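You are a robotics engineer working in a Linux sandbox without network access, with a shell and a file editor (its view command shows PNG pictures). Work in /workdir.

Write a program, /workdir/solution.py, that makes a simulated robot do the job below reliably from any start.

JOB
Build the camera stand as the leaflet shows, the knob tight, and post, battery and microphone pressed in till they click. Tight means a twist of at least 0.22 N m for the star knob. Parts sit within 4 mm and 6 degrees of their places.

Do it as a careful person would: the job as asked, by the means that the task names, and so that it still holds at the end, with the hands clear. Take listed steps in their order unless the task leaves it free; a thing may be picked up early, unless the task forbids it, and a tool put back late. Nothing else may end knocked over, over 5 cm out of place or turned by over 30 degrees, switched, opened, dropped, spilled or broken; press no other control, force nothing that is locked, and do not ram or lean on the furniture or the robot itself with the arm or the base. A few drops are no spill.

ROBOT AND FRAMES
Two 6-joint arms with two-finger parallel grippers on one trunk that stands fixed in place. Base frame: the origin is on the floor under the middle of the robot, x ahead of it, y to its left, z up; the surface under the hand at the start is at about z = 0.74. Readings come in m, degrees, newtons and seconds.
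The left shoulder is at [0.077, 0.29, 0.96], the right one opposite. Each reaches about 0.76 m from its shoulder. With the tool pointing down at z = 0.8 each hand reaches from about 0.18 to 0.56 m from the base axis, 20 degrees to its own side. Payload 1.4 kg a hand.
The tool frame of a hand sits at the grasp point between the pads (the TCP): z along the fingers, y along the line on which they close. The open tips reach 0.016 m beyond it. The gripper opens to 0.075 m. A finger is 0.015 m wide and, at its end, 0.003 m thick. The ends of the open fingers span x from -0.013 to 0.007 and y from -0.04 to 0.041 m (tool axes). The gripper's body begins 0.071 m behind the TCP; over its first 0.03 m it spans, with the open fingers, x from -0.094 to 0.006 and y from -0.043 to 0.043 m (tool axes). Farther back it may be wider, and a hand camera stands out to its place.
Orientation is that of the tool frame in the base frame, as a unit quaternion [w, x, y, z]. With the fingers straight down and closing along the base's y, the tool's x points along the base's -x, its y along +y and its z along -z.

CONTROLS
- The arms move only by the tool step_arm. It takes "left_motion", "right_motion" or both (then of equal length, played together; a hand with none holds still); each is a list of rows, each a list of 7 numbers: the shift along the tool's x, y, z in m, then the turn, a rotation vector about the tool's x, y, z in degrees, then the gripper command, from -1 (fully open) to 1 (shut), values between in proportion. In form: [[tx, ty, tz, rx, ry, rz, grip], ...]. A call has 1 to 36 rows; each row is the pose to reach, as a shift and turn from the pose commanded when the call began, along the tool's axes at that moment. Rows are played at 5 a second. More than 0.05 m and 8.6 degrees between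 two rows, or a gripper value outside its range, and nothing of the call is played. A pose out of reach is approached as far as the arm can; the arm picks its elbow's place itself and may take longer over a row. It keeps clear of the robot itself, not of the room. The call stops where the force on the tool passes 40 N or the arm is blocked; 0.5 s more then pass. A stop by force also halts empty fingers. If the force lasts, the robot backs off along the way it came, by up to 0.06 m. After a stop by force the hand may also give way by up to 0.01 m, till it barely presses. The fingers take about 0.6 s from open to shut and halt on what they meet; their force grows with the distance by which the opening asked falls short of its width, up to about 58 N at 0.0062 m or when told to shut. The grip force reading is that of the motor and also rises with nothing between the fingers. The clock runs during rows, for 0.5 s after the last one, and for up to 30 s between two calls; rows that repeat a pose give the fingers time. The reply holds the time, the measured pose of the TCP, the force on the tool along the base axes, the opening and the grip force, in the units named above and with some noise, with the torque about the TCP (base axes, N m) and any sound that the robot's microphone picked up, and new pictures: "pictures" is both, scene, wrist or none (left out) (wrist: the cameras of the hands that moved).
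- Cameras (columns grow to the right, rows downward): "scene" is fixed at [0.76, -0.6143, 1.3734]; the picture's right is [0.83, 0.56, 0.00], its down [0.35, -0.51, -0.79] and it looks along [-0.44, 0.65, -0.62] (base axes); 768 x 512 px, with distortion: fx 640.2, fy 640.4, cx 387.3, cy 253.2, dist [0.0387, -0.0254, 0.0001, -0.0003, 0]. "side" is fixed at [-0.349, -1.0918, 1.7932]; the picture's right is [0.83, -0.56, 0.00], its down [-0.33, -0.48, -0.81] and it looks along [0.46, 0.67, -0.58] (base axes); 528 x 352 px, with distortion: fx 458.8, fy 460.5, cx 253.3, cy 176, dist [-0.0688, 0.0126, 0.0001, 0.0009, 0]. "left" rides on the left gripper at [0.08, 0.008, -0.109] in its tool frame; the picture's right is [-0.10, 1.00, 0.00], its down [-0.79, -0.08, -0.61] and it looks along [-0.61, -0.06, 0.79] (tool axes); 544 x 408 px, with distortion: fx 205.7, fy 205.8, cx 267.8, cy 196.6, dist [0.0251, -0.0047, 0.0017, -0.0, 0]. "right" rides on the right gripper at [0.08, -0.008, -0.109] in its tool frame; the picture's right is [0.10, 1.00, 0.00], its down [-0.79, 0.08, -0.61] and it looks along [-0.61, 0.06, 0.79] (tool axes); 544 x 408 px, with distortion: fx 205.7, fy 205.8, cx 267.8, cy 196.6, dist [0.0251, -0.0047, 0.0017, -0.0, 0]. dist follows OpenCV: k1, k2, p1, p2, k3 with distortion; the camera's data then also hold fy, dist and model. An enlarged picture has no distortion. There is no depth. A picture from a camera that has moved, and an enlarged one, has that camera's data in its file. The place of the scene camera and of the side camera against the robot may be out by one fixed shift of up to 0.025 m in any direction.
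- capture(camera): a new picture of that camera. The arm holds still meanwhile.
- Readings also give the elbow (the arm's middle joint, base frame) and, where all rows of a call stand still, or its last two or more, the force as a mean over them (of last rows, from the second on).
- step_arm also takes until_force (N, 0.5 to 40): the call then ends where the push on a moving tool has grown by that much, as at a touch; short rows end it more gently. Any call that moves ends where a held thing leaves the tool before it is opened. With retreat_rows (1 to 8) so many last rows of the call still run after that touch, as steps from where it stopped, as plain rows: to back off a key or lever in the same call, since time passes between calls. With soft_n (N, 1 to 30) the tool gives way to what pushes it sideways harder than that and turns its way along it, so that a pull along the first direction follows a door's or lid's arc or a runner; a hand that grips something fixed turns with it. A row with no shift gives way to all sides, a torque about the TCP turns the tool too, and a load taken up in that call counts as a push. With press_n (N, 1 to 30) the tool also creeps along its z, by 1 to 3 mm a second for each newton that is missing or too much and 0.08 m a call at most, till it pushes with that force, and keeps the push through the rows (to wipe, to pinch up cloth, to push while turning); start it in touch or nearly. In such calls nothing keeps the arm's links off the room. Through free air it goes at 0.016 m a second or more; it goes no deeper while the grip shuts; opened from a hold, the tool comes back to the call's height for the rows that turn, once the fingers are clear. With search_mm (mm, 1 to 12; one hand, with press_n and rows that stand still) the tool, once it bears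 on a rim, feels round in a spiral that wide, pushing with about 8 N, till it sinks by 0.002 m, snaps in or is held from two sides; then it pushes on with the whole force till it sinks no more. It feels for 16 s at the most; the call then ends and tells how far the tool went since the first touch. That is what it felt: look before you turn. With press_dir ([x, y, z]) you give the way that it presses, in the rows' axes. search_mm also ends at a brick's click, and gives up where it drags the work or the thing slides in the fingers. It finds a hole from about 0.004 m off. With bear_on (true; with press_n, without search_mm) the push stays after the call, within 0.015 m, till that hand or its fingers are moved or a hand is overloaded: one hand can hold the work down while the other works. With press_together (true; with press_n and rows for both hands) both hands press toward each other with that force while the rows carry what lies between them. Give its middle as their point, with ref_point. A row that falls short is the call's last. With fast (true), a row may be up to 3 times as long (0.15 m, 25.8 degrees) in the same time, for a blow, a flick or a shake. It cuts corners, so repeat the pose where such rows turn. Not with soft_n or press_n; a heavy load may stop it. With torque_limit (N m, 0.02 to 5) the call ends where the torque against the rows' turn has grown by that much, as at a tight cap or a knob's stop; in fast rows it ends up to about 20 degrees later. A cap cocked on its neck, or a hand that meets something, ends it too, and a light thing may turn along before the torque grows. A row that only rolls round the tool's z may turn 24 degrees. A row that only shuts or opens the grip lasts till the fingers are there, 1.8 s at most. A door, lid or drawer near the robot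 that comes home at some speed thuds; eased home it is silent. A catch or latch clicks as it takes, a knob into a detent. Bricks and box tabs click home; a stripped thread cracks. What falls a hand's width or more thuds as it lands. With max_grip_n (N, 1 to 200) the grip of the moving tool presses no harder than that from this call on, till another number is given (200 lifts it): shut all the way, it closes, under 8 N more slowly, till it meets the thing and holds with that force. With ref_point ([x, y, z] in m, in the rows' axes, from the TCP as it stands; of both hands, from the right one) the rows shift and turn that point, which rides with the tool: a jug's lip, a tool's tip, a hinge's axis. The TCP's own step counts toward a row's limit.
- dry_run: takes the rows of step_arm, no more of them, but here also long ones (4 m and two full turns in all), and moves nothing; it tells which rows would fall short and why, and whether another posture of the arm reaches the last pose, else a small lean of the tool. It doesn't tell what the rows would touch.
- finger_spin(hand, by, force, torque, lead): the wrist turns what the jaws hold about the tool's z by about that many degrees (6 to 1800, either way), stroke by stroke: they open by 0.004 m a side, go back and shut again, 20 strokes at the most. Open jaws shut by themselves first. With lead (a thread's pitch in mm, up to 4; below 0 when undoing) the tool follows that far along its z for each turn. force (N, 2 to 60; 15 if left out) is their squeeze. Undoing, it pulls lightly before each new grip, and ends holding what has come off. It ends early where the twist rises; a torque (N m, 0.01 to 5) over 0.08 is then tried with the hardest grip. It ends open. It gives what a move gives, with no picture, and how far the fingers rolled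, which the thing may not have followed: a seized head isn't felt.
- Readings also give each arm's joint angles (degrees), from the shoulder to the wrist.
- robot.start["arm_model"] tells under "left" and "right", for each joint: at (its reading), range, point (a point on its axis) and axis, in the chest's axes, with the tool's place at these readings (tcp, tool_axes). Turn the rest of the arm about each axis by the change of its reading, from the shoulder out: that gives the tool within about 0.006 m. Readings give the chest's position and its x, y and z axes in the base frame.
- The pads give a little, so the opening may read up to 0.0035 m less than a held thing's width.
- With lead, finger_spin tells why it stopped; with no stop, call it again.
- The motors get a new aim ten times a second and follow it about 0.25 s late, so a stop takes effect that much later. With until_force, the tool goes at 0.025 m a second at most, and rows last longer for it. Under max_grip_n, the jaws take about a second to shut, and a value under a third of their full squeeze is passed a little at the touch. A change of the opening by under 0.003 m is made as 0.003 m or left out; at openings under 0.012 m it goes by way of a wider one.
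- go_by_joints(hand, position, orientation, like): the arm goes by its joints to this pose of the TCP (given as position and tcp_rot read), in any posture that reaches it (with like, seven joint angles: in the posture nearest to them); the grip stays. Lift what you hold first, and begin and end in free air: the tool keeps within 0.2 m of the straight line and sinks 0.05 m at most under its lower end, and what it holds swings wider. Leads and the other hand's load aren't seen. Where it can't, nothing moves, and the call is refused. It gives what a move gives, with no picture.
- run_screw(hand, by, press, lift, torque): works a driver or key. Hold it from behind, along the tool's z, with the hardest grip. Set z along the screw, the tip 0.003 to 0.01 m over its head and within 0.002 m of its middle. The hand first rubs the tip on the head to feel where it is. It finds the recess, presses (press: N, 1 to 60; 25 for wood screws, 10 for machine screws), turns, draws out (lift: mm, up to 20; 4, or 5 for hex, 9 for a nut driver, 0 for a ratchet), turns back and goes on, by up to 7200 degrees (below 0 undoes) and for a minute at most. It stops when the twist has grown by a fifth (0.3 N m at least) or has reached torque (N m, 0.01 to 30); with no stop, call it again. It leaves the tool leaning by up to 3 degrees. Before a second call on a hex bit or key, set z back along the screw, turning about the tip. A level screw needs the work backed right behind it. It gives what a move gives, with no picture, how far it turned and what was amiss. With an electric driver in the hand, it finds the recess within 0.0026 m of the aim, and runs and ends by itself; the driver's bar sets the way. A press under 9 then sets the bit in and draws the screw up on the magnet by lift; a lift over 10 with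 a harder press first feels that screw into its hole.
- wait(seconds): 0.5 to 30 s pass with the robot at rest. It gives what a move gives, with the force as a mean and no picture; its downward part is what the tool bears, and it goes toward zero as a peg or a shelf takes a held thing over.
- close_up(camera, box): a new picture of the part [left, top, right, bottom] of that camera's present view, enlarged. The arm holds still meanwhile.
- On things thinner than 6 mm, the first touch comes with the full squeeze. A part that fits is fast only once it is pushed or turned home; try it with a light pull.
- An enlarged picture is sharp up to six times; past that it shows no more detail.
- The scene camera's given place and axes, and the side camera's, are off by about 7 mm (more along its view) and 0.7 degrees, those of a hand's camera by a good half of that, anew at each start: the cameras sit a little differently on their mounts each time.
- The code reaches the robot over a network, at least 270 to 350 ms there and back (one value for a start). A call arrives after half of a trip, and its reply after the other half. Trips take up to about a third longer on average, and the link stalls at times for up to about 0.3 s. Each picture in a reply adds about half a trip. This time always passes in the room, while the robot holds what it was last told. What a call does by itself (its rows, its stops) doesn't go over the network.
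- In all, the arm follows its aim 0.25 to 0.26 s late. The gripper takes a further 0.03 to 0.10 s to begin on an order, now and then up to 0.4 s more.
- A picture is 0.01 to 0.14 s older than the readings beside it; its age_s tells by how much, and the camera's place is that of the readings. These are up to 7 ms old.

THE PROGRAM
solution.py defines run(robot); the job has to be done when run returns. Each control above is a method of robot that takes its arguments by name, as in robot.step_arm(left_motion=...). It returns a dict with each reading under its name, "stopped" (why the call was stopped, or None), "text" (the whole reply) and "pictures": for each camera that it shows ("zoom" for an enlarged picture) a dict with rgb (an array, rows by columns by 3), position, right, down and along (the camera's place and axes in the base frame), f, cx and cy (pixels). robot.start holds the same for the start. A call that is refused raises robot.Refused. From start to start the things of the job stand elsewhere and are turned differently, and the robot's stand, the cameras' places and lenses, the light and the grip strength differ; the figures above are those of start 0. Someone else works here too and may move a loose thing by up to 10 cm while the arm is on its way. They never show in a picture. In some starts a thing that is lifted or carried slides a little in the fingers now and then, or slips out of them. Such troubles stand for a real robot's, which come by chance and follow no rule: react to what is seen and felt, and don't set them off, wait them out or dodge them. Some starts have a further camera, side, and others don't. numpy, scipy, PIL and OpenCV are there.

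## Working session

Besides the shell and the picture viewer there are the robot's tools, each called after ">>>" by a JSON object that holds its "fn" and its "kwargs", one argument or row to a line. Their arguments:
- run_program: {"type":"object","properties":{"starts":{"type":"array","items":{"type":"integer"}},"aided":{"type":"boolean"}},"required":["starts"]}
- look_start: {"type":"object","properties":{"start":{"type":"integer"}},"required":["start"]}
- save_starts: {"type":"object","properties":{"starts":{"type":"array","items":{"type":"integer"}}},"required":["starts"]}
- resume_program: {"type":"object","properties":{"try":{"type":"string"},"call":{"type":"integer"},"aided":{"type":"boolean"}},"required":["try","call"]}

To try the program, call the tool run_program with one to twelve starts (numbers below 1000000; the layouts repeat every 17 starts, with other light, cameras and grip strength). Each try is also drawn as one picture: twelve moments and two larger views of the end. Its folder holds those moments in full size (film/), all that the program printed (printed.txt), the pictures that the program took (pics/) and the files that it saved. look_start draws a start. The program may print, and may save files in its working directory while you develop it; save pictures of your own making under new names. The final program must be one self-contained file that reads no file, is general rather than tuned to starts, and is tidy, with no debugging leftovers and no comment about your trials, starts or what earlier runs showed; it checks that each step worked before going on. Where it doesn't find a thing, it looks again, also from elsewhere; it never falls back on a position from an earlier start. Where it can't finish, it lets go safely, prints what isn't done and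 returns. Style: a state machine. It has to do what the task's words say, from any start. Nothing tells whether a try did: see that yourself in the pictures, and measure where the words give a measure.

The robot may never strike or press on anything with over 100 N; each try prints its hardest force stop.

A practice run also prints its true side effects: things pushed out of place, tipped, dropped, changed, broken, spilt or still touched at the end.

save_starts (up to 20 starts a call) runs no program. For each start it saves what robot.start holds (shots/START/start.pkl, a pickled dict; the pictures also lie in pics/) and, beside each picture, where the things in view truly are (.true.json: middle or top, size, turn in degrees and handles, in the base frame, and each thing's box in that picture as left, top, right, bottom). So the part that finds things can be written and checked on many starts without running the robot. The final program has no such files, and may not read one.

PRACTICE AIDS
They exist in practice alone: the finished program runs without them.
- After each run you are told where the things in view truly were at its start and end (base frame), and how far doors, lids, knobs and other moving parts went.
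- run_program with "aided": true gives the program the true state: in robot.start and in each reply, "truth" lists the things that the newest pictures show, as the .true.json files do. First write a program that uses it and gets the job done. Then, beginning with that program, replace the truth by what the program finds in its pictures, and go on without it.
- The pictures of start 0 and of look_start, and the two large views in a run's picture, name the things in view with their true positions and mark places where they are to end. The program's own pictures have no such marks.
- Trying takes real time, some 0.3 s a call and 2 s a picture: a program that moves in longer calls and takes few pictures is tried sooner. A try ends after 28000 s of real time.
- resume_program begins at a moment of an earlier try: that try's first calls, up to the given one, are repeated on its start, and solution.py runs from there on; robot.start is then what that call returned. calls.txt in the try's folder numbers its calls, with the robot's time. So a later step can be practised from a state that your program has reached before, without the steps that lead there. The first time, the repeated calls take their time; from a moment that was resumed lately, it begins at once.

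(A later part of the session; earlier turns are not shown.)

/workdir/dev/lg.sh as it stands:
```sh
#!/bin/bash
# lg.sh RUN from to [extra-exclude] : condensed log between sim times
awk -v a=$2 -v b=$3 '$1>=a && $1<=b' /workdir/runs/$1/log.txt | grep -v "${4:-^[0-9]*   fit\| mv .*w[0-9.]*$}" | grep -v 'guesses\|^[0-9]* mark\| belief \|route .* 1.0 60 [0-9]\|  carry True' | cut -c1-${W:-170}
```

```bash
cd /workdir/dev/src; cat g_plan.py
```

```text
# ---------------------------------------------------------------- planning

PERCHES = {side: [joints_for(side, downward((x, -y * s, z), heading * DEG * s, tilt * DEG)) for x, y, z, heading, tilt in (
    (0.29, 0.25, 1.03, 15, 30), (0.27, 0.22, 1.15, 15, 42), (0.27, 0.32, 1.04, 12, 28), (0.28, 0.33, 1.18, 0, 48))]
    for side, s in SIDE.items()}
SPARE_OPENING, BACK_OFF, LIFT, HOVER = 15 * MM, 40 * MM, 14 * MM, 9 * MM
REGRASP_COST, LAST_RESORT, TIGHT = 3.0, 20.0, 0.36
KNOB_GRIP, KNOB_OPENING = np.array([0, 0, 20 * MM]), 52 * MM
DETOURS = ((0.09, 0.02, 0), (0, 0, 0.08), (0.14, 0.07, 0), (0.22, 0.14, 0), (0.03, 0.08, 0), (0.28, 0.2, 0))
GRIP_DEPTHS = ((3 * MM, 0.0), (8 * MM, 0.15), (11.5 * MM, 0.45), (14.5 * MM, 1.0))


def other(side):
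    return "left" if side == "right" else "right"


def finger_points(opening):
    """Balls that fill both fingers, in the tool's frame."""
    one = FINGER_BALLS + [0, opening / 2, 0, 0]
    return np.vstack([one, one * [1, -1, 1, 1]])


def placed_balls(T, balls):
    return np.c_[apply(T, balls[:, :3]), balls[:, 3]]


def link_balls(joints):
    """Balls along the forearm and the wrist."""
    forearm = joints[2] + np.linspace(0, 1, 8)[:, None] * (joints[3] - joints[2])
    link = unit(joints[4] - joints[3])
    outward = unit(np.cross(link, np.cross(joints[2] - joints[1], joints[3] - joints[2])))
    return np.c_[np.vstack([forearm, (joints[3] + joints[4]) / 2, joints[4] + 0.05 * outward]), np.full(10, 0.036)]


def arm_balls(belief, side, q):
    """Balls that roughly fill an arm with open fingers."""
    T, joints, _ = chain(side, q + belief.joint_error(side, q))
    mounting = belief.mounting(side)
    hand = placed_balls(mounting @ T, np.vstack([HAND_BALLS, finger_points(FULL_OPENING)[::9]]))
    return np.vstack([hand, link_balls(apply(mounting, joints))])


def gap_between(a, b):
    return (np.linalg.norm(a[:, None, :3] - b[:, :3], axis=2) - a[:, 3:] - b[:, 3]).min()


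def shortened(path, toward):
    """A path's postures after the first, with the corners cut as far as the straight ways have room."""
    path = [a + (b - a) * share for a, b in zip(path, path[1:]) for share in (0, 1 / 3, 2 / 3)] + path[-1:]
    short, at = [], 0
    while at < len(path) - 1:
        at = next(j for j in range(len(path) - 1, at, -1) if j == at + 1 or toward(path[at], path[j]) is path[j])
        short.append(path[at])
    return short


def route_length(side, a, b):
    A, B = tool_pose(side, a), tool_pose(side, b)
    return norm(A[:3, 3] - B[:3, 3]) + 0.12 * norm(b - a)


class Ground:
    """The part of the table that is known to be free of other things: where the kit lay, and what was seen bare."""

    def __init__(self):
        self.corners, self.bare = np.zeros((0, 2)), np.zeros(Overhead.GRID.shape[:2], np.uint8)
        self.note_parts([])

    def cells(self, points):
        cells = np.round((points[:, :2] - Overhead.GRID[0, 0, :2]) / Overhead.CELL).astype(np.int32)
        return np.clip(cells, 0, np.array(self.bare.shape[::-1], np.int32) - 1)

    def note_parts(self, footprints):
        for points in footprints:
            outline = cv2.convexHull(self.cells(points))
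            cv2.fillConvexPoly(self.bare, outline, 1)
            cv2.polylines(self.bare, [outline], True, 1, 9)
        self.corners = np.vstack([self.corners] + [points[:, :2] for points in footprints])
        self.near_edge, far = self.corners[:, 0].min(initial=0.4), self.corners[:, 0].max(initial=0.45)
        before_robot = [(x, y) for x in (0.0, min(0.5, far - 0.14)) for y in (-0.38, 0.38)]
        self.fence = ConvexHull(np.vstack([self.corners, before_robot])).equations
        self.left_limit = max(0.42, self.corners[:, 1].max(initial=0) + 0.08)

    def carries(self, points):
        u, v = self.cells(points).T
        return (points[:, 0].min() > self.near_edge and (points[:, :2] @ self.fence[:, :2].T + self.fence[:, 2]).max() < 0
                and self.bare[v, u].mean() > 0.95)


class Room:
    """What one arm, with whatever it holds, has to keep clear of.

    Beyond the ground that the kit was laid out on, the arm stays above a slope, for other things stand there.
    """

    def __init__(self, belief, ground, side, seated=(), mate=None):
        self.side, self.mounting = side, belief.mounting(side)
        self.error = belief.joint_error(side, belief.joints[side])
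        self.poses = {name: belief.where(name) for name in PARTS if name in belief and belief.root(name) != side}
        for name in seated:
            self.poses[name] = self.seat(name)
        self.things = {name: (PARTS[name].shape, inv(T), apply(T, PARTS[name].shape.middle))
                       for name, T in self.poses.items()}
        self.mate = arm_balls(belief, other(side), belief.joints[other(side)] if mate is None else mate)
        self.fence, self.wall = ground.fence, ground.left_limit

    def seat(self, name):
        return self.poses[PARTS[name].host] @ PARTS[name].seat

    def joints(self, T):
        return joints_for(self.side, inv(self.mounting) @ T) - self.error

    def tool(self, q):
        return self.mounting @ tool_pose(self.side, q + self.error)

    def strain(self, T):
        """How awkward these tool poses are; infinite out of reach."""
        q = self.joints(T)
        room, tilt = joint_room(q), np.arccos(np.clip(-T[..., 2, 2], -1, 1))
        cost = (0.35 * (tilt / (30 * DEG)) ** 2 + (np.maximum(14 * DEG - room, 0) / (12 * DEG)) ** 2
                + 0.15 * (q[..., 5] / (90 * DEG)) ** 2 + (np.maximum(q[..., 0] - 50 * DEG, 0) / (11 * DEG)) ** 2)
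        return np.where(room > 2 * DEG, cost, np.inf)

    def gap_to_things(self, balls, skip=()):
        gap = 0.05
        for name, (shape, back, middle) in self.things.items():
            near = np.linalg.norm(balls[:, :3] - middle, axis=1) - balls[:, 3] < shape.radius + gap
            if name not in skip and near.any():
                gap = min(gap, (shape.distance(apply(back, balls[near, :3])) - balls[near, 3]).min())
        return gap

    def gaps(self, q, opening, load=None, skip=()):
        """The free space round the arm and its load (points in the tool's frame): to things, and to the table."""
        T, joints, _ = chain(self.side, q + self.error)
        T, joints = self.mounting @ T, apply(self.mounting, joints)
        hand = np.vstack([finger_points(opening), HAND_BALLS + [0, 0, 0, 3 * MM]]
                         + ([] if load is None else [np.c_[load, np.zeros(len(load))]]))
        hand = placed_balls(T, hand)
        balls = np.vstack([hand, link_balls(joints)])
        x, y, z, radius = balls.T
        beyond = (balls[:, :2] @ self.fence[:, :2].T + self.fence[:, 2]).max(1)
        slope = (0.04 + 0.45 * (z - TABLE) - radius - beyond).min()
        trunk = np.minimum(np.maximum(hand[:, 0] - 0.16, hand[:, 2] - 0.92),
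                           np.hypot(hand[:, 0] - 0.05, hand[:, 1]) - 0.06) - hand[:, 3]
        mate = gap_between(np.vstack([balls[radius > 8 * MM], balls[::7]]), self.mate)
        self.why = dict(slope=slope - .02, wall=self.wall - (y + radius).max(), trunk=trunk.min(), mate=mate - .015, table=(z - radius).min() - TABLE, **{n: self.gap_to_things(balls, [m for m in self.things if m != n]) for n in self.things if n not in skip}) if TRACE.get('why') else None  #dev
        bounds = min(slope - 0.02, self.wall - (y + radius).max(), trunk.min(), mate - 0.015)
        return min(self.gap_to_things(balls, skip), bounds + 0.03 if bounds > 0 else bounds), (z - radius).min() - TABLE

    def close_quarters(self, name, tool, width, opening, rise, least=0.0):
        """The drawback of taking or leaving a part with this tool pose; infinite if something is in the way."""
        worst = 0.0
        for T, apart in ((tool, opening), (tool, width), (shift(z=rise) @ tool, width),
                         (tool @ shift(z=-BACK_OFF / 2), opening), (tool @ shift(z=-BACK_OFF), opening),
                         (shift(z=rise / 2) @ tool, width))[:5 + (rise > 2 * LIFT)]:
            q = self.joints(T)
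            self.why = dict(reach=-1)  #dev
            if joint_room(q) < 1.5 * DEG:
                return np.inf
            things, table = self.gaps(q, apart, None, [name])
            if things < least + MM or table < least:
                return np.inf
            worst = max(worst, 0.8 * (1 - things / (7 * MM)), 0.3 * (1 - table / (3 * MM)))
        return worst

    def way_out(self, T, opening):
        """The tool pose backed off along the fingers till the hand is in the clear, as far as it reaches."""
        best = T
        for back in np.arange(0.02, 0.141, 0.01):
            q = self.joints(T @ shift(z=-back))
            things, table = self.gaps(q, opening) if joint_room(q) > 1.5 * DEG else (0, 0)
            if things < MM:
                break
            best = T @ shift(z=-back)
            if back > BACK_OFF and things > 0.025 and table > 0.045:
                break
        return best

    def route(self, start, goal, opening, load=None, ease=1.0, effort=60):
        """Postures that lead from one to another, or None; ease scales the room to spare.

        Trees of paths grow from both ends till they meet, and the path is then cut short.
        """
        side = self.side
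        ends = [(self.tool(q), *self.gaps(q, opening, load)) for q in (start, goal)]

        def roomy(q):
            T, (things, table) = self.tool(q), self.gaps(q, opening, load)
            away = [norm(T[:3, 3] - E[:3, 3]) + 0.03 * angle_of(inv(E) @ T) for E, _, _ in ends]
            return (things >= min([0.025 * ease] + [gap - 1.5 * MM + 0.15 * ease * max(d - 0.03, 0)
                                                    for (_, gap, _), d in zip(ends, away)])
                    and table >= min([0.09 * ease] + [gap - 1.5 * MM + 0.35 * ease * d
                                                      for (_, _, gap), d in zip(ends, away)]))

        def toward(a, b):
            """The last posture with room on the straight way from a to b."""
            count, last = int(route_length(side, a, b) / 0.016) + 1, a
            for k in range(1, count + 1):
                if not roomy(a + (b - a) * k / count):
                    return last
                last = a + (b - a) * k / count
            return b

        def extend(tree, path, target):
            q = toward(path[-1], target)
            if q is not path[-1]:
                tree.append(path + [q])
                return tree[-1]

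        self.last_route = ends, 0  #dev
        if toward(start, goal) is goal:
            return [goal]
        trees, dice = [[[start]], [[goal]]], np.random.default_rng(effort)
        promise = [[min(gap, 0.04)] for _, gap, _ in ends]
        for k in range(effort):
            near, far = trees[k % 2], trees[1 - k % 2]
            at = 0 if k < 2 * len(DETOURS) else int(np.argmax(promise[k % 2]))
            promise[k % 2][at] -= MM
            grown = extend(near, near[at], self.detour(self.tool(near[at][-1]), k // 2, dice))
            met = grown and extend(far, min(far, key=lambda p: norm((p[-1] - grown[-1]) * [3, 3, 2.5, 1.2, 1, 0.6])), grown[-1])
            if met and met[-1] is grown[-1]:
                self.last_route = ends, k  #dev
                return shortened(grown + met[-2::-1] if k % 2 == 0 else met + grown[-2::-1], toward)
            for tree, merits in zip(trees, promise):
                merits += [min(self.gaps(path[-1], opening, load)[0], 0.04) for path in tree[len(merits):]]
        return None

    def detour(self, T, k, dice):
        """The k-th posture to try as a waypoint from a tool pose: above and behind it first, then at random."""
        inward = unit((shoulder(self.side) - T[:3, 3]) * [1, 1, 0])
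        for attempt in range(30):
            if k < len(DETOURS):
                up, near, back = np.array(DETOURS[k]) * 0.85 ** attempt
                S = shift(*(up * Z + near * inward)) @ T @ shift(z=-back)
            else:
                size = dice.choice([0.06, 0.15])
                S = shift(*dice.normal(size / 2 * Z, size)) @ T @ pose(rot(dice.normal(0, 3 * size, 3)))
            q = self.joints(S)
            if joint_room(q) > 2 * DEG:
                return q
        return PERCHES[self.side][0]

    def viewpoints(self, target, opening, turned=0.0):
        """Postures from which the hand's camera sees a point well, the best first."""
        heading = np.arctan2(*(target - shoulder(self.side))[1::-1])
        sight, poses, costs = np.array([-0.3, 0, 0.954]), [], []
        for turn, tilt, distance in product(np.radians([-70, -35, 0, 35, 70]), np.radians([-12, 3, 18, 33, 48]),
                                            (0.24, 0.31, 0.39, 0.47)):
            T = downward(target, heading + turn, tilt)
            poses.append(T @ shift(*-(SIDE_MOUNTS[self.side][:3, 3] + distance * sight)))
            costs.append(7 * distance + 0.8 * tilt + 1.2 * abs(turn - turned))
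        poses = np.array(poses)
        costs = np.array(costs) + self.strain(poses)
        for k in np.argsort(costs)[:np.isfinite(costs).sum()]:
            q = self.joints(poses[k])
            things, table = self.gaps(q, opening)
            if things > 0.03 and table > 0.1:
                yield q


class Grasps:
    """All the ways to hold a part: tool poses in its frame, with the width between the pads and a drawback."""

    PAD = np.array([(x, 0, z) for x in range(-6, 7, 3) for z in range(0, 16, 3)]) * MM

    def __init__(self, part):
        self.part, found = part, []
        for (place, line, width, cost), sign, (depth, drawback) in product(part.grips, (-1, 1), GRIP_DEPTHS):
            y = sign * line
            for pitch in np.arange(48) * 7.5 * DEG:
                z = rot(y * pitch) @ -Z
                x = np.cross(y, z)
                G = pose(np.array([x, y, z]).T, place - depth * z + (12 * MM - depth) / 3 * x)
                if (any((rest @ S @ G)[2, 2] < -0.2 for rest in part.rests for S in part.likenesses[:8])
                        and self.fits(G, width)):
                    total = cost + drawback + self.snugness(G, width)
                    found += [np.r_[(S @ G).ravel(), width, total] for S in part.likenesses]
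        found = np.array(found)
        found = found[np.unique(np.round(found[:, :16], 4) + 0.0, axis=0, return_index=True)[1]]
        self.poses, self.widths, self.costs = found[:, :16].reshape(-1, 4, 4), found[:, 16], found[:, 17]
        self.steepest = 0.6 if len(part.turns) > 12 else 0.2

    def fits(self, G, width):
        """Whether the hand has room round the part itself."""
        balls = np.vstack([finger_points(width + 2 * MM), HAND_BALLS + [0, 0, 0, 2 * MM]])
        return (self.part.shape.distance(apply(G, balls[:, :3])) > balls[:, 3] - MM).all()

    def snugness(self, G, width):
        """The drawback of open fingers that come close to another piece of the part, or of pads that barely bear."""
        balls = finger_points(width + SPARE_OPENING)
        gap = (self.part.shape.distance(apply(G, balls[:, :3])) - balls[:, 3]).min()
< truncated lines 294-334 >
...z(skew) @ tools[..., :3, :3]
    return turned


def opening_for(width, tool, skew=0.0):
    """How wide to come at a part; less so where one finger is nearer to the table than the other."""
    spare = SPARE_OPENING if abs(tool[2, 1]) < 0.2 else SPARE_OPENING / 2
    return min(width / np.cos(skew) + spare + 0.02 * abs(np.tan(skew)), FULL_OPENING)


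class Planner:
    """Chooses hands and grasps, with stops on the table where one grasp cannot serve from pick to seat."""

    def __init__(self, belief):
        self.belief = belief
        self.ground, self.grasps, self.banned = Ground(), {}, []

    def room(self, side, seated=(), alone=False):
        """The room for an arm; alone, the other arm is taken to be as far out of the way as it goes."""
        return Room(self.belief, self.ground, side, seated, PERCHES[other(side)][-1] if alone else None)

    def lift_for(self, name):
        """How far a part has to rise to come free of what it stands in."""
        parent = self.belief.parent[name]
        return LIFT + (0 if parent is None or parent in SIDE else 26 * MM if parent == "block" else PARTS[name].clear)

    def spots(self, name, rest, rooms):
        """Poses on free, known table for a part in this resting pose, each with a drawback for close neighbours."""
        part = PARTS[name]
        skin = apply(rest, part.skin[::len(part.skin) // 40 + 1])
        places = [np.array([x, y, TABLE]) for x in np.arange(0.25, 0.6, 0.03) for y in np.arange(-0.33, 0.34, 0.035)]
        places = [p for p in places if self.ground.carries(p + 0.025 * np.array([X, -X, Y, -Y]))]
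        tries = [pose(rz(yaw), place) for place in places for yaw in np.arange(0, part.period(rest) - 0.01, 15 * DEG)]
        found = []
        for k in np.random.default_rng(0).permutation(len(tries)):
            points = apply(tries[k], skin)
            if self.ground.carries(points):
                gap = min(room.gap_to_things(np.c_[points, np.zeros(len(points))], [name]) for room in rooms)
                if gap > 0.012:
                    found.append((tries[k] @ rest, max(0.0, 1 - gap / 0.04)))
            if len(found) == 260:
                break
        return found

    def plan(self, name, held=None, seated=(), early=False):
        """The next carry of a part that lies somewhere or is held (as by that plan); None if there is no way.

        With `seated`, it plans as if those parts were mounted. With `early` as well, the part is first
        taken to a spot now, from where it can be mounted then.
        """
        if name not in self.grasps:
            self.grasps[name] = Grasps(PARTS[name])
        plan = self.cheapest(name, held, seated, early)
        if plan is None and held is None and early == bool(seated) and self.improvise(name):
            plan = self.cheapest(name, held, seated, early)
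        return plan

    def cheapest(self, name, held, seated, early):
        search, rests = Search(self, name, held, seated, early), list(PARTS[name].rests)
        for _ in range(6):
            best = search.best()
            while rests and (best is None or best[0] > (LAST_RESORT if search.spots else REGRASP_COST + 2)):
                search.add_spots(rests.pop(0))
                best = search.best()
            if best is None or (seated and not early) or self.passable(name, best[1]):
                break
            trace("no route for", name, best[1].side, round(float(best[0]), 2))  #dev
            search.discourage(best[1])
            best = None
        trace("plan", name, len(seated), early, best and (best[1].side, round(float(best[0]), 2), round(float(best[1].width), 4), (best[1].grasp[:3, 3] * 1e3).round().tolist(), "skew", round(best[1].skew / DEG), "tilt", round(np.degrees(np.arccos(-(search.here @ best[1].grasp)[2, 2]))), None if best[1].spot is None else best[1].spot[:2, 3].round(2).tolist()))  #dev

    def skews(self, name):
        """The turns by which a part may be taken askew; it has to be small and to lie free."""
        part = PARTS[name]
        if part.shape.radius > 0.06 or self.belief.parent[name] is not None:
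            return np.zeros(1)
        return np.radians([0, -10, 10, -20, 20] + [-35, 35] * (len(part.turns) > 12))

    def improvise(self, name):
        """Adds grasps, drawn at random near the usual ones, that reach a hemmed-in part; True if there are any."""
        grasps, here, added = self.grasps[name], self.belief.where(name), 0
        dice, usual = np.random.default_rng(len(grasps.poses)), np.flatnonzero(grasps.suit(here))
        rooms = [self.room(side, (), True) for side in SIDE]
        for k in dice.choice(usual, 12000 * bool(len(usual))):
            room, skew, width = rooms[dice.integers(2)], dice.choice(self.skews(name)), grasps.widths[k]
            G = grasps.poses[k] @ twist(dice.uniform([-9 * MM, 0, -9 * MM, 0, -4 * DEG, 0], [9 * MM, 0, 0, 0, 4 * DEG, 0]))
            tool, opening = askew(here @ G, skew), opening_for(width, here @ G, skew)
            if added < 25 and np.isfinite(room.strain(tool)):
                loss = 1 - grasps.purchase(G, width) / max(grasps.purchase(grasps.poses[k], width), 0.2)
                if (loss < 0.4 and np.isfinite(room.close_quarters(name, tool, width, opening, self.lift_for(name)))
                        and grasps.fits(G, width)):
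                    grasps.add(G, width, grasps.costs[k] + 0.5 + 2 * max(loss, 0))
                    added += 1
        trace("improvised", name, added)  #dev
        return added > 0

    def stations(self, name, plan, room):
        """The tool's poses on a carry: before the pick, after the lift, above the goal, and at the goal."""
        here = self.belief.where(name)
        pick = plan.pick(here)
        goal = (room.seat(name) @ plan.likeness if plan.spot is None else plan.spot) @ plan.grasp
        above = shift(z=PARTS[name].clear + HOVER if plan.spot is None else LIFT) @ goal
        if self.belief.parent[name] in SIDE:
            return pick, pick, above, goal
        return room.way_out(pick, plan.opening(here)), shift(z=self.lift_for(name)) @ pick, above, goal

    def stroke(self):
        """The hand and the tool poses, in the knob's upright frame, of the longest clockwise stroke round the knob."""
        centre, best = self.belief.where("knob")[:3, 3], (0, None, None)
        for side, tilt in product(SIDE, np.radians([0, 12, 22, 32, 42])):
            room, run = self.room(side, (), True), []
            ahead = np.arctan2(*(centre - shoulder(side))[1::-1])
            for heading in ahead + np.radians(np.arange(110, -111, -10)):
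                grasp = downward(KNOB_GRIP, heading, tilt) @ shift(2 * MM, 0, -5 * MM)
                q = room.joints(shift(*centre) @ grasp)
                fine = joint_room(q) > 7 * DEG and room.gaps(q, KNOB_OPENING, None, ["knob"])[0] > 6 * MM
                run = run + [grasp] if fine else []
                if min(len(run), 17) - 8 * tilt > best[0]:
                    best = (min(len(run), 17) - 8 * tilt, side, run)
        return best[1:]

    def passable(self, name, plan):
        """Whether there are ways to the part and with it to its goal."""
        room = self.room(plan.side, (), True)
        before, lifted, above, _ = room.joints(np.array(self.stations(name, plan, room)))
        if self.belief.parent[name] not in SIDE:
            opening = plan.opening(self.belief.where(name))
            if room.route(PERCHES[plan.side][0], before, opening, None, TIGHT, 120) is None:
                trace("  no way there", why_ends(room, opening))  #dev
                return False
            del room.things[name]
        load = apply(inv(plan.grasp), PARTS[name].skin)
        way = room.route(lifted, above, plan.width, load, TIGHT, 120)
        trace("  carry", way is not None, why_ends(room, plan.width, load))  #dev
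        return way is not None


class Search:
    """The cheapest chain of carries. Costs start from reach alone; close quarters are checked on the best chain only."""

    def __init__(self, planner, name, held, seated, early):
        belief, part, grasps = planner.belief, PARTS[name], planner.grasps[name]
        self.planner, self.name, self.early, self.here = planner, name, early, belief.where(name)
        self.later = {side: planner.room(side, seated, True) for side in SIDE}
        self.now = {side: planner.room(side, (), True) for side in SIDE} if early else self.later
        self.holder = belief.parent[name] if belief.parent[name] in SIDE else None
        pickable = grasps.suit(self.here) & (self.holder is None)
        useful = np.flatnonzero(np.any([pickable] + [grasps.suit(shift(z=TABLE) @ rest) for rest in part.rests], 0))
        self.sides, self.useful = np.repeat(list(SIDE), len(useful)), np.tile(useful, 2)
        self.poses, self.widths, self.costs = (a[self.useful] for a in (grasps.poses, grasps.widths, grasps.costs))
        pickable = pickable[self.useful]
        if self.holder:
            self.poses = np.concatenate([self.poses, [belief.between(name, self.holder)[0]]])
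            self.sides, self.widths, self.costs, pickable = map(
                np.append, (self.sides, self.widths, self.costs, pickable), (held.side, held.width, held.cost, False))
        self.skews = planner.skews(name)
        self.goals = self.later["left"].seat(name) @ np.array(part.goals)
        self.picking = np.full((len(self.poses), len(self.skews)), np.inf)
        self.seating = np.full((len(self.poses), len(self.goals)), np.inf)
        for side, room in self.later.items():
            mine = (self.sides == side) & pickable
            tools = self.here @ self.poses[mine]
            costs = self.costs[mine] + 4 * np.maximum(np.abs(tools[:, 2, 1]) - 0.1, 0)
            for tool in (T for banned, hand, T in planner.banned if (banned, hand) == (name, side)):
                costs = costs + 2.5 * (np.abs(tools - tool).max((1, 2)) < 0.2)
            for j, skew in enumerate(self.skews):
                self.picking[mine, j] = 0.6 * room.strain(askew(tools, skew)) + costs + 4 * abs(skew)
            mine = self.sides == side
            tools = self.goals @ self.poses[mine, None]
            self.seating[mine] = (0.8 * (room.strain(tools) + room.strain(shift(z=part.clear + HOVER) @ tools))
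                                  + LAST_RESORT * (self.costs[mine, None] >= 3))
        self.spots, self.resting, self.checked = [], np.zeros((len(self.poses), 0), np.float32), set()
        if self.holder:
            self.picking[-1, 0] = 0.0
            self.checked.add(("pick", len(self.poses) - 1, 0))

    def add_spots(self, rest):
        spots = self.planner.spots(self.name, rest, {self.now["left"], self.later["left"]})
        suits = self.planner.grasps[self.name].suit(shift(z=TABLE) @ rest)[self.useful]
        suits &= np.abs((rest @ self.poses)[:len(suits), 2, 1]) < 0.55
        if self.holder:
            suits = np.append(suits, (rest @ self.poses[-1])[2, 2] < -0.2)
        resting = np.full((len(self.poses), len(spots)), np.inf, np.float32)
        for side, room in self.later.items():
            mine = (self.sides == side) & suits
            sloping = 4 * np.maximum(np.abs((rest @ self.poses[mine])[:, 2, 1]) - 0.1, 0)
            for j, (T, drawback) in enumerate(spots):
                resting[mine, j] = 0.6 * room.strain(T @ self.poses[mine]) + drawback / 2 + sloping
        self.spots += [T for T, _ in spots]
        self.resting = np.hstack([self.resting, resting])

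    def discourage(self, plan):
        """Makes the grasps like that of a plan dearer, or (for a part in the hand) its goal."""
        if not self.holder:
            alike = np.abs(self.poses - plan.grasp)[:, :3, :3].max((1, 2)) < 0.3
            self.picking[alike & (self.sides == plan.side)] += 1.5
        elif plan.spot is None:
            self.seating[-1, np.argmin(self.seating[-1])] += 4
        else:
            self.resting[-1, [norm(T[:3, 3] - plan.spot[:3, 3]) < 0.06 for T in self.spots]] += 4

    def check(self, table, key, rooms, tool, rise, skew=0.0):
        """Adds the cost of close quarters to an entry, once; True if that changed little."""
        if key in self.checked:
            return True
        self.checked.add(key)
        side, width = self.sides[key[1]], self.widths[key[1]]
        opening, tool = opening_for(width, tool, skew), askew(tool, skew)
        least = -MM if self.holder and key[1] == len(self.poses) - 1 else 0.0
        added = max(room[side].close_quarters(self.name, tool, width, opening, rise, least) for room in rooms)
        table[key[1:]] += added
        return added < 0.05

    def best(self):
        """The cost of the cheapest chain and its first carry."""
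        part, lift = PARTS[self.name], self.planner.lift_for(self.name)
        live = np.flatnonzero(np.isfinite(self.resting).any(1))
        for _ in range(1500):
            picking, direct = self.picking.min(1), self.seating.min(1)
            onward, stopping, from_spot = direct, [np.full(len(direct), np.inf)], []
            while len(live) and len(from_spot) < 3 and not (from_spot and (picking + onward).min() < LAST_RESORT):
                totals = self.resting[live] + (self.costs + onward)[live, None].astype(np.float32)
                from_spot.append((totals.min(0), live[totals.argmin(0)]))
                stopping.append(stopping[0].copy())
                stopping[-1][live] = (self.resting[live] + from_spot[-1][0]).min(1) + REGRASP_COST
                onward = np.minimum(direct, stopping[-1])
            costs = picking + (stopping[-1] if self.early else onward)
            k = first = int(np.argmin(costs))
            if not np.isfinite(costs[k]):
                return None
            s = int(np.argmin(self.picking[k]))
            sound = self.check(self.picking, ("pick", k, s), [self.now], self.here @ self.poses[k], lift, self.skews[s])
            stops, level = [], len(from_spot)
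            while stopping[level][k] < direct[k] or (self.early and not stops):
                level -= 1
                j = int(np.argmin(self.resting[k] + from_spot[level][0]))
                stops.append(self.spots[j])
                for k in (k, from_spot[level][1][j]):
                    sound &= self.check(self.resting, ("rest", k, j), [self.now, self.later][:1 + self.early],
                                        self.spots[j] @ self.poses[k], LIFT)
            g = int(np.argmin(self.seating[k]))
            sound &= self.check(self.seating, ("seat", k, g), [self.later], self.goals[g] @ self.poses[k], part.clear + HOVER)
            if sound:
                return costs[first], Plan(str(self.sides[first]), self.poses[first], self.widths[first],
                                          self.costs[first], self.skews[s],
                                          *((None, stops[0]) if stops else (part.goals[g], None)))
        return None
```

```bash
cd /workdir; grep -n "out of reach" runs/024_start42/log.txt | cut -c1-520 | head -12; echo; grep -n "out of reach" runs/024_start32/log.txt | cut -c1-520; echo; grep -n "out of reach" runs/024_start35/log.txt | cut -c1-520; echo; grep -h "out of reach, appr" runs/0[12]*/log.txt | sed 's/.*approached as far as the arm can//' | sed 's/[0-9.]\+/N/g' | sort | uniq -c | sort -rn | head
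```

```text
792:1053     mv l 8 [ 286.6  235.  1074.2] lead [-3.49  1.02  5.44 -3.24 -2.45 -2.56] F [ 0.6 -0.5  0.6] w53.1 left hand out of reach, approached as far as the arm can: row 5 (row 5: the arm would meet the other arm; short by 0.018 m and 2.0 degrees)
793:1056 !! MISHAP out of reach
815:1066     mv l 5 [ 288.   238.4 1066.2] lead [-2.31  0.63  4.19 -2.61 -1.64 -1.87] F [-0.4 -0.2  0.3] w53.1 left hand out of reach, approached as far as the arm can: row 2 (row 2: the arm would meet the other arm; short by 0.014 m and 1.0 degrees)
816:1069 !! MISHAP out of reach
840:1080     mv l 5 [ 288.1  239.4 1061.6] lead [-2.04  0.3   3.28 -2.12 -1.49 -1.55] F [ 1.  -0.9  0.7] w53.1 left hand out of reach, approached as far as the arm can: row 2 (row 2: the arm would meet the other arm; short by 0.013 m and 1.0 degrees)
841:1083 !! MISHAP out of reach
843:1085     mv r 5 [426.7 170.8 875.3] lead [ 0.04  0.11 -0.56  0.3  -0.03  0.15] F [-0.2 -2.2 -0.1] w30.0 right hand out of reach, approached as far as the arm can: row 1 (row 1: the arm would meet the other arm; short by 0.003 m and 0.0 degrees)
872:1098     mv l 5 [ 288.4  239.7 1061.4] lead [-2.08  0.33  3.23 -2.07 -1.55 -1.46] F [0.9 1.5 2.9] w53.1 left hand out of reach, approached as far as the arm can: row 1 (row 1: the arm would meet the other arm; short by 0.004 m and 0.0 degrees)
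873:1100 !! MISHAP out of reach
902:1114     mv l 5 [ 288.3  239.9 1061.4] lead [-1.95  0.28  3.26 -2.13 -1.48 -1.46] F [ 0.  -0.2 -0.1] w53.1 left hand out of reach, approached as far as the arm can: row 1 (row 1: the arm would meet the other arm; short by 0.005 m and 0.0 degrees)
903:1117 !! MISHAP out of reach
931:1131     mv l 5 [ 288.1  241.5 1057.8] lead [-1.58  0.51  2.37 -1.64 -1.36 -1.16] F [-0.7  0.2 -1.5] w53.1 left hand out of reach, approached as far as the arm can: row 2 (row 2: the arm would meet the other arm; short by 0.008 m and 1.0 degrees)

431:477     mv l 2 [486.7  51.4 951.2] lead [ 0.1   2.15  0.43  1.17  0.89 -1.26] F [-0.4 -0.   0. ] w52.0 left hand out of reach, approached as far as the arm can: row 1 (row 1: the arm can't take that pose from this posture; short by 0.0 m and 3.0 degrees)
432:480 !! MISHAP out of reach
454:538     mv l 2 [486.6  50.6 946.4] lead [ 0.11  1.73  0.46  1.09  1.02 -0.88] F [ 3.5 -1.2  1.3] w52.0 left hand out of reach, approached as far as the arm can: row 1 (row 1: the arm can't take that pose from this posture; short by 0.0 m and 3.0 degrees)
455:541 !! MISHAP out of reach
472:568     mv l 2 [486.9  52.2 944.7] lead [-0.1   1.65  0.47  0.97  0.51 -0.3 ] F [ 3.  -1.4  1. ] w51.9 left hand out of reach, approached as far as the arm can: row 1 (row 1: the arm can't take that pose from this posture; short by 0.0 m and 3.0 degrees)
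473:571 !! MISHAP out of reach

785:979     mv l 36 [ 279.  -125.1  959.1] lead [ -5.56  10.92 -10.34   9.49  -7.58   2.1 ] F [-2.9  6.4 -2.6] w14.8 left hand out of reach, approached as far as the arm can: row 34 (row 34: the arm would meet the other arm; short by 0.016 m and 4.0 degrees)
786:982 !! MISHAP out of reach

      8 : row N (row N: the arm would meet the other arm; short by N m and N degrees)
      3 : row N (row N: the arm can't take that pose from this posture; short by N m and N degrees)
```

```bash
cd /workdir; W=190 dev/lg.sh 024_start32 440 680 | head -90
```

```text
441 turned 140 559 [-0.07  0.05  0.1 ] [-4.19  1.17  1.4 ]
448 == turn knob call 214
448 knob 4 [-0.19 -0.39  5.66] plate [485.82 -27.28] -90.1 off [-1.55  1.07  0.18]
457 turned 140 699 [ 0.01  0.39 -0.03] [-3.    1.34  2.6 ]
464 == turn knob call 220
464 knob 5 [-0.2  -0.39  5.18] plate [485.82 -27.28] -90.1 off [-0.72  0.66  2.33]
475 turned 139 838 [0.03 0.35 0.04] [-3.44  1.57  3.26]
477     mv l 2 [486.7  51.4 951.2] lead [ 0.1   2.15  0.43  1.17  0.89 -1.26] F [-0.4 -0.   0. ] w52.0 left hand out of reach, approached as far as the arm can: row 1 (row 1: the arm can't t
480 !! MISHAP out of reach
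480 == recover knob call 226
483 == next_step knob call 228
483 == tighten knob call 228
483 stroke left 15 32.0
491   shifted knob plate
496 == turn knob call 234
496 knob 0 [-0.15 -0.31  4.76] plate [474.15 -27.11] -99.0 off [-0.59 -0.67 -2.32]
504 turned 139 839 [0.05 0.3  0.07] [-2.59  0.88  2.54]
511 == turn knob call 240
511 knob 1 [-0.15 -0.3   4.27] plate [474.15 -27.11] -99.0 off [-0.66  1.53  1.38]
518 turned 140 979 [0.   0.1  0.04] [-0.85  0.17  3.56]
525 == turn knob call 244
525 knob 2 [-0.15 -0.3   3.79] plate [474.15 -27.11] -99.0 off [-1.41  0.9   2.11]
536 turned 140 1118 [-0.03  0.04  0.07] [-4.42  1.49  2.36]
538     mv l 2 [486.6  50.6 946.4] lead [ 0.11  1.73  0.46  1.09  1.02 -0.88] F [ 3.5 -1.2  1.3] w52.0 left hand out of reach, approached as far as the arm can: row 1 (row 1: the arm can't t
541 !! MISHAP out of reach
541 == recover knob call 250
544 == next_step knob call 252
544 == tighten knob call 252
544 stroke left 15 32.0
552   shifted knob plate
557 == turn knob call 258
557 knob 0 [-0.17 -0.29  3.22] plate [466.5  -25.71] -104.8 off [ 1.8  -0.23 -0.83]
567 turned 140 1119 [-0.09 -0.1   0.06] [-4.09  1.87  2.01]
568     mv l 2 [486.9  52.2 944.7] lead [-0.1   1.65  0.47  0.97  0.51 -0.3 ] F [ 3.  -1.4  1. ] w51.9 left hand out of reach, approached as far as the arm can: row 1 (row 1: the arm can't t
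571 !! MISHAP out of reach
571 == recover knob call 266
574 == next_step knob call 268
574 == tighten knob call 268
574 stroke left 15 32.0
582   shifted plate plate
582   shifted plate plate
591 == turn knob call 279
591 knob 0 [-0.18 -0.32  3.06] plate [485.99 -28.35] -90.0 off [-1.49 -2.79 -0.52]
608 turned 140 1119 [0.01 0.   0.03] [-4.59  1.04  1.98]
615 == turn knob call 290
615 knob 1 [-0.18 -0.32  2.57] plate [485.99 -28.35] -90.0 off [-0.72  0.89  1.99]
623 turned 140 1259 [-0.02  0.02  0.03] [-4.39  0.91  2.  ]
630 == turn knob call 294
630 knob 2 [-0.18 -0.32  2.08] plate [485.99 -28.35] -90.0 off [-0.65  1.3   2.78]
643 turned 140 1399 [ 0.01 -0.12  0.06] [-3.3   0.97  1.97]
650 == turn knob call 299
650 knob 3 [-0.19 -0.31  1.59] plate [485.99 -28.35] -90.0 off [-0.77  0.46  2.02]
659 turned 141 1540 [-0.1  -0.17  0.05] [-5.42  1.24  1.36]
666 == turn knob call 303
666   shifted knob plate
666 knob 4 [-0.19 -0.28  0.79] plate [489.94 -28.58] -85.7 off [-2.17  0.21  1.79]
```

```bash
cd /workdir; cat dev/base.py; cat dev/src/a_math.py | sed -n 1,178p
```

```text
import sys,glob,pickle,time,os
for f in sorted(glob.glob('/workdir/dev/src/*.py')): exec(compile(open(f).read(),f,'exec'))
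np.set_printoptions(precision=2,suppress=True,linewidth=200)
sys.path.insert(0,'/workdir');from tile import tile
def true_pose(truth,n):
    t=[t for t in truth if t['name']==TRUE[n][0]]
    if not t: return None
    return pose(rz(t[0]['yaw']*DEG),t[0]['centre'])@shift(*-np.array(TRUE[n][1])*MM)
def overlay(view,m,T,gamma=0.7,im=None):
    if im is None: im=np.ascontiguousarray((255*(view.rgb/255.)**gamma).astype(np.uint8))
    _,px,n,o=m.samples(T,3000)
    for p,k in zip(px,o): cv2.circle(im,tuple(np.round(p*16).astype(int)),14,(0,255,0) if k else (0,255,255),-1,cv2.LINE_AA,4)
    return im
def mount0(h):
    s=SIDE[h];R=np.array([[0.097*s,0.9953,0],[-0.7871,0.0767*s,-0.612],[-0.6091,0.0594*s,0.7909]]).T;u,_,v=np.linalg.svd(R);return pose(u@v,[0.08,-0.008*s,-0.109])
def plot(x,y,w=300,h=200,label=''):
    im=np.full((h,w,3),255,np.uint8);x=np.array(x,float);y=np.array(y,float)
    u=10+(x-x.min())/(np.ptp(x)+1e-9)*(w-20);v=h-14-(y-y.min())/(np.ptp(y)+1e-9)*(h-34)
    P=np.c_[u,v].round().astype(np.int32);cv2.polylines(im,[P],False,(120,120,255),1,cv2.LINE_AA)
    for p in P: cv2.circle(im,tuple(map(int,p)),2,(0,0,0),-1)
    cv2.putText(im,f'{label} y {y.min():.2f}..{y.max():.2f} x {np.ptp(x):.2f}',(25,12),0,.4,(200,0,0),1,cv2.LINE_AA);cv2.rectangle(im,(0,0),(w-1,h-1),(0,0,0))
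    return im
import json
def shot(s):
    st=pickle.load(open(f'/workdir/shots/{s}/start.pkl','rb'));tr={}
    for f in glob.glob(f'/workdir/shots/{s}/pics/*.true.json'):
        for t in json.load(open(f))['things']: tr[t['name']]=t
    return st,list(tr.values())
def load(run,call):
    class Rb: pass
    TRACE['robot']=Rb()
    return Un(open(f'/workdir/runs/{run}/st/{call}.pkl','rb')).load()[0]
from contextlib import suppress
from copy import deepcopy
from itertools import product

import cv2
import numpy as np
from scipy.spatial import ConvexHull
from scipy.spatial.transform import Rotation

MM = 1e-3
DEG = np.pi / 180
X, Y, Z = np.eye(3)
TABLE = 0.74


# ---------------------------------------------------------------- geometry

def rot(v):
    return cv2.Rodrigues(np.asarray(v, float).reshape(3))[0]


def rotvec(R):
    return Rotation.from_matrix(R[:3, :3]).as_rotvec()


def rx(a):
    c, s = np.cos(a), np.sin(a)
    return np.array([[1, 0, 0], [0, c, -s], [0, s, c]])


def ry(a):
    c, s = np.cos(a), np.sin(a)
    return np.array([[c, 0, s], [0, 1, 0], [-s, 0, c]])


def rz(a):
    c, s = np.cos(a), np.sin(a)
    return np.array([[c, -s, 0], [s, c, 0], [0, 0, 1]])


def pose(R=None, p=(0, 0, 0)):
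    T = np.eye(4)
    if R is not None:
        T[:3, :3] = R
    T[:3, 3] = p
    return T


def shift(x=0.0, y=0.0, z=0.0):
    return pose(None, (x, y, z))


def inv(T):
    return pose(T[:3, :3].T, -T[:3, :3].T @ T[:3, 3])


def apply(T, points):
    return np.asarray(points, float) @ T[:3, :3].T + T[:3, 3]


def twist(d):
    """The pose for a six-vector: a shift and a rotation vector."""
    return pose(rot(d[3:]), d[:3])


def untwist(T):
    return np.r_[T[:3, 3], rotvec(T)]


def adjoint(T):
    """Carries a small twist from the frame T into the frame that T is given in."""
    R, (x, y, z) = T[:3, :3], T[:3, 3]
    A = np.zeros((6, 6))
    A[:3, :3] = A[3:, 3:] = R
    A[:3, 3:] = np.array([[0, -z, y], [z, 0, -x], [-y, x, 0]]) @ R
    return A


def unit(v):
    v = np.asarray(v, float)
    return v / np.maximum(np.linalg.norm(v, axis=-1, keepdims=True), 1e-12)


def norm(v):
    return float(np.linalg.norm(v))


def wrap(a, period=2 * np.pi):
    return (a + period / 2) % period - period / 2


def angle_of(T):
    return np.arccos(np.clip((np.trace(T[:3, :3]) - 1) / 2, -1, 1))


def blend(A, B, share):
    """The pose that lies this share of the way from A to B."""
    return A @ twist(share * untwist(inv(A) @ B))


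def yaw_of(T):
    return np.arctan2(T[1, 0] - T[0, 1], T[0, 0] + T[1, 1])


def lean_of(T):
    return np.arccos(np.clip(T[2, 2], -1, 1))


def spread(*sigmas):
    """A covariance from six standard deviations, in mm and degrees."""
    return np.diag(np.square(np.array(sigmas, float) * [MM, MM, MM, DEG, DEG, DEG]))


# -------------------------------------------------------------- kinematics

SIDE = {"left": -1, "right": 1}
JOINT_LOW = np.radians([-148, -88, 2, -88, 2, -118])
JOINT_HIGH = np.radians([173, 118, 175, 88, 178, 118])
UPPER_ARM, FOREARM, FOREARM_BEND = 0.264, np.hypot(0.06, 0.245), np.arctan2(0.06, 0.245)


def shoulder(side):
    return np.array([0.06, -0.3 * SIDE[side], 0.96])


def chain(side, q):
    """The tool's pose at these joint angles, with a point on each joint's axis and the axes."""
    s = SIDE[side]
    p1, R = shoulder(side), rz(s * q[0])
    across = R[:, 1]
    p2, R = p1 + R @ [0.02, 0, 0], R @ ry(q[1])
    p3, R = p2 + R @ [0, 0, UPPER_ARM], R @ ry(q[2])
    p4, R = p3 + R @ [-0.06, 0, 0.245], R @ ry(q[3])
    wrist, a5, R = p4 + R @ [0, 0, 0.074], s * R[:, 0], R @ rx(s * q[4])
    a6, R = R[:, 1], R @ ry(q[5])
    tool = pose(R @ np.array([[1, 0, 0], [0, 0, s], [0, -s, 0]]), wrist + R @ [0.044, 0.1663 * s, 0])
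    return tool, np.array([p1, p2, p3, p4, wrist, wrist]), np.array([s * Z, across, across, across, a5, a6])


def tool_pose(side, q):
    return chain(side, q)[0]


def jacobian(side, q):
    T, points, axes = chain(side, q)
    return np.vstack([np.cross(axes, T[:3, 3] - points).T, axes.T])


def joints_for(side, T):
    """The elbow-up joint angles for a tool pose, or a stack of them; NaN beyond the arm's length."""
    s = SIDE[side]
    x, z = T[..., :3, 0], T[..., :3, 2]
    wrist = T[..., :3, 3] - 0.044 * x - 0.1663 * z - shoulder(side)
    heading = np.arctan2(wrist[..., 1], wrist[..., 0])
    cos, sin = np.cos(heading), np.sin(heading)
    pitch = wrap(np.arctan2(cos * z[..., 0] + sin * z[..., 1], z[..., 2]) - 2.6) + 2.6
    q5 = np.arccos(np.clip(s * (cos * z[..., 1] - sin * z[..., 0]), -1, 1))
    out = np.hypot(wrist[..., 0], wrist[..., 1]) - 0.02 - 0.074 * np.sin(pitch)
    up = wrist[..., 2] - 0.074 * np.cos(pitch)
    c = (out * out + up * up - UPPER_ARM ** 2 - FOREARM ** 2) / (2 * UPPER_ARM * FOREARM)
    elbow = np.arccos(np.where(np.abs(c) <= 1, c, np.nan))
    q2 = np.arctan2(out, up) - np.arctan2(FOREARM * np.sin(elbow), UPPER_ARM + FOREARM * c)
    q3 = elbow + FOREARM_BEND
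    ahead, across = cos * x[..., 0] + sin * x[..., 1], cos * x[..., 1] - sin * x[..., 0]
    level, upward = ahead * np.cos(pitch) - x[..., 2] * np.sin(pitch), ahead * np.sin(pitch) + x[..., 2] * np.cos(pitch)
    q6 = np.arctan2(s * np.sin(q5) * across - np.cos(q5) * upward, level)
    return np.stack([s * heading, q2, q3, pitch - q2 - q3, q5, q6], -1)


def joint_room(q):
    """How far a posture is from the nearest joint limit or from a stretched elbow; below 0 if out of reach."""
    room = np.minimum(np.minimum(q - JOINT_LOW, JOINT_HIGH - q).min(-1), (q[..., 2] - FOREARM_BEND - 12 * DEG) / 2)
    return np.nan_to_num(room, nan=-1.0)


def downward(position, heading=0.0, tilt=0.0):
    """A tool pose whose fingers point down and lean by tilt toward heading; the camera is behind."""
    return pose(rz(heading) @ ry(-tilt) @ np.diag([-1.0, 1, -1]), position)
```

```bash
cd /workdir; W=190 dev/lg.sh 024_start44 780 985 | head -90; echo ------; W=190 dev/lg.sh 024_start35 740 900 | head -70
```

```text
781     mv r 18 [ 389.1 -144.2  986.7] lead [-0.06  0.33 -0.1   0.49 -0.16 -0.13] F [1.7 0.5 1.8] w40.9 heard: snap
781 push 19 [0.57 1.6  2.07] [-0.21 -0.32 -0.32] heard: snap
781 == release battery call 350
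786   shifted camera plate
786 == check_seat battery call 355
786 seated battery [-0.01  1.    0.72] [ 0.84  0.41 -0.11]
786 == next_step battery call 355
786 == look_ahead microphone call 356
786 == choose microphone call 356
786 plan microphone 0 False ('right', 3.45, 0.016, [8.0, 0.0, 50.0], 'skew', 0, 'tilt', 18, None)
786 == approach microphone call 356
806 pick miss [0.28 0.08 0.86] [0.09 0.09 0.18]
806 == grasp microphone call 365
808 grasped 0.0217 0.016
810 !! MISHAP the fingers did not close on the microphone as planned
810 == recover microphone call 367
814 == next_step microphone call 369
814 == look_ahead microphone call 370
814 == choose microphone call 370
814 plan microphone 0 False ('right', 4.9, 0.016, [10.0, 3.0, 46.0], 'skew', 10, 'tilt', 29, None)
814 == approach microphone call 370
832   shifted microphone microphone
832 pick miss [ 0.21 -0.57 -1.17] [-1.29 -1.06  2.15]
832 == grasp microphone call 380
834 grasped 0.019 0.016
835 !! MISHAP the fingers did not close on the microphone as planned
835 == recover microphone call 382
839 == next_step microphone call 384
839 == look_ahead microphone call 385
839 == choose microphone call 385
839 plan microphone 0 False ('right', 5.37, 0.016, [10.0, -0.0, 46.0], 'skew', -20, 'tilt', 26, None)
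839 == approach microphone call 385
853 !! MISHAP the microphone cannot be taken as planned
853 == recover microphone call 390
859 == next_step microphone call 392
859 == look_ahead microphone call 393
859 == choose microphone call 393
859 plan microphone 0 False ('left', 5.83, 0.016, [8.0, 0.0, 49.0], 'skew', 0, 'tilt', 11, [0.43, 0.25])
871 == approach microphone call 395
876   shifted microphone microphone
886 pick miss [ 0.14 -0.58  0.67] [0.35 0.04 0.03]
886 == grasp microphone call 404
888 grasped 0.0196 0.016
889 !! MISHAP the fingers did not close on the microphone as planned
889 == recover microphone call 406
893 == next_step microphone call 408
893 == look_ahead microphone call 409
893 == choose microphone call 409
893 plan microphone 0 False ('right', 5.94, 0.025, [11.0, 0.0, 79.0], 'skew', 0, 'tilt', 3, None)
900 == approach microphone call 410
916 pick miss [ 0.58  1.17 -0.13] [-0.7   0.24 -0.13]
916 == grasp microphone call 419
918 grasped 0.0243 0.025
920 == carry microphone call 421
920 plan microphone 0 False ('right', 4.83, 0.025, [12.0, -0.0, 79.0], 'skew', 0, 'tilt', 3, None)
937 == align microphone call 426
937 misplaced [ 0.69 -2.38 26.81] [-0.14 -0.48  0.2 ] sigma [0.15 0.19 0.15] [True, True] [True, True]
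943 misplaced [-0.28  0.8  22.05] [ 0.22 -0.08  0.06] sigma [0.12 0.26 0.32] [True, True, None, None] [None, True, None, None]
943 == insert microphone call 431
949 sunk [ 0.12  0.68 18.77] [-0.6  0.5  0.6]
957 wiggled [ 3.16 -0.9  11.15] [0.6 0.  0.2]
957 == lower microphone call 433
962 home [-0.59 -0.01  1.02] [-1.1  0.2  1.2]
962 == press microphone call 434
966     mv r 18 [ 440.8 -192.2  831.5] lead [-0.03  0.22  0.16  1.11  0.43 -0.18] F [ 1.5 -0.7  0.8] w24.3 heard: snap
966 push 19 [ 0.09  0.28 -0.5 ] [0.13 0.2  0.09] heard: snap
966 == release microphone call 435
972 == check_seat microphone call 440
972 seated microphone [ 0.09  0.12 -0.06] [-0.02 -0.07  0.04]
972 == next_step microphone call 440
972 == finish microphone call 440
978 DONE
978 cpu 98 real 1544 rss 350
------
742 pick miss [0.03 1.48 1.46] [-0.36  0.13 -0.08]
742 == grasp camera call 350
745 grasped 0.0557 0.056
747 == carry camera call 352
747 plan camera 0 False ('right', 0.81, 0.056, [0.0, -3.0, 59.0], 'skew', 0, 'tilt', 29, None)
754   shifted block block
754 == align camera call 356
754   shifted camera camera
754 misplaced [-0.17 -5.4  41.  ] [-2.21 -0.03 -0.4 ] sigma [0.35 0.22 0.24] [True, True] [True, True]
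761 misplaced [ 1.05 -3.77 39.21] [-0.67 -0.48  0.23] sigma [0.12 0.1  0.11] [True, True] [True, True]
766   shifted arm plate
766   shifted camera camera
766   shifted arm plate
766 misplaced [-0.2  -0.05 36.65] [-0.06 -0.28 -0.01] sigma [0.41 0.16 0.23] [True, True] [True, True]
766 == insert camera call 364
775 sunk [-0.18 -0.13 11.51] [-0.6  0.  -2.3]
782 wiggled [ 0.31 -1.67  4.37] [ 0.   0.6 -3.3]
782 == lower camera call 366
786 home [-0.61  2.85  5.35] [1.  0.8 1.3]
798 home [-0.68  2.52  5.5 ] [1.4 0.3 0.5]
798   shifted arm plate
798 misplaced [-5.12 -5.45  6.23] [0.69 0.22 0.5 ] sigma [0.46 0.46 0.21] [None, True, True] [True, True, True]
798 == release camera call 372
806   shifted arm plate
806   shifted camera plate
806 == check_seat camera call 377
806 seated camera [-3.93 -5.66  4.9 ] [ 1.44 -0.43  0.72]
806 == next_step camera call 377
806   shifted plate plate
806 == look_ahead camera call 378
806 == choose camera call 378
806 plan camera 0 False ('left', 0.75, 0.056, [0.0, -4.0, 62.0], 'skew', 0, 'tilt', 24, None)
814 == approach camera call 379
818   shifted camera plate
818   shifted camera plate
829 pick miss [-0.53  0.32 -0.67] [-0.09 -0.03 -0.04]
829 == grasp camera call 388
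831 grasped 0.0557 0.056
834 == carry camera call 390
834   shifted camera camera
834 plan camera 0 False ('left', 0.39, 0.056, [0.0, -5.0, 62.0], 'skew', 0, 'tilt', 23, None)
838 == align camera call 394
838   shifted camera camera
838   shifted arm plate
838   shifted camera camera
838 misplaced [ 3.75  5.99 42.37] [-0.5   0.65 -0.8 ] sigma [0.37 0.21 0.25] [True, True] [True, True]
845 misplaced [ 0.53 -3.04 38.61] [-0.55  0.15 -0.17] sigma [0.13 0.1  0.11] [True, True] [True, True]
850 misplaced [ 0.41 -2.96 38.44] [-0.52  0.22 -0.19] sigma [0.11 0.08 0.09] [True, True] [True, True]
855   shifted arm plate
855   shifted camera camera
855 misplaced [-0.37 -0.47 37.68] [-0.39  0.25  0.02] sigma [0.28 0.14 0.15] [True, True] [True, True]
855 == insert camera call 405
863 sunk [-0.39  0.08 13.77] [-1.6  1.4 -2.2]
870 wiggled [-0.37 -0.35  6.95] [-3.7  3.2 -3.3]
870 == lower camera call 407
875 home [-0.66  1.16  1.55] [ 0.6 -1.3 -0.5]
875 == release camera call 408
880 == check_seat camera call 413
880 seated camera [-0.75 -0.49  0.88] [-0.08  0.05 -0.21]
880 == next_step camera call 413
880 == look_ahead battery call 414
880 == choose battery call 414
880 plan battery 0 False ('left', 1.59, 0.042, [0.0, 5.0, 29.0], 'skew', 0, 'tilt', 23, None)
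880 == approach battery call 414
898 pick miss [-3.7  -0.54 -0.71] [ 0.25 -0.43 -0.25]
```

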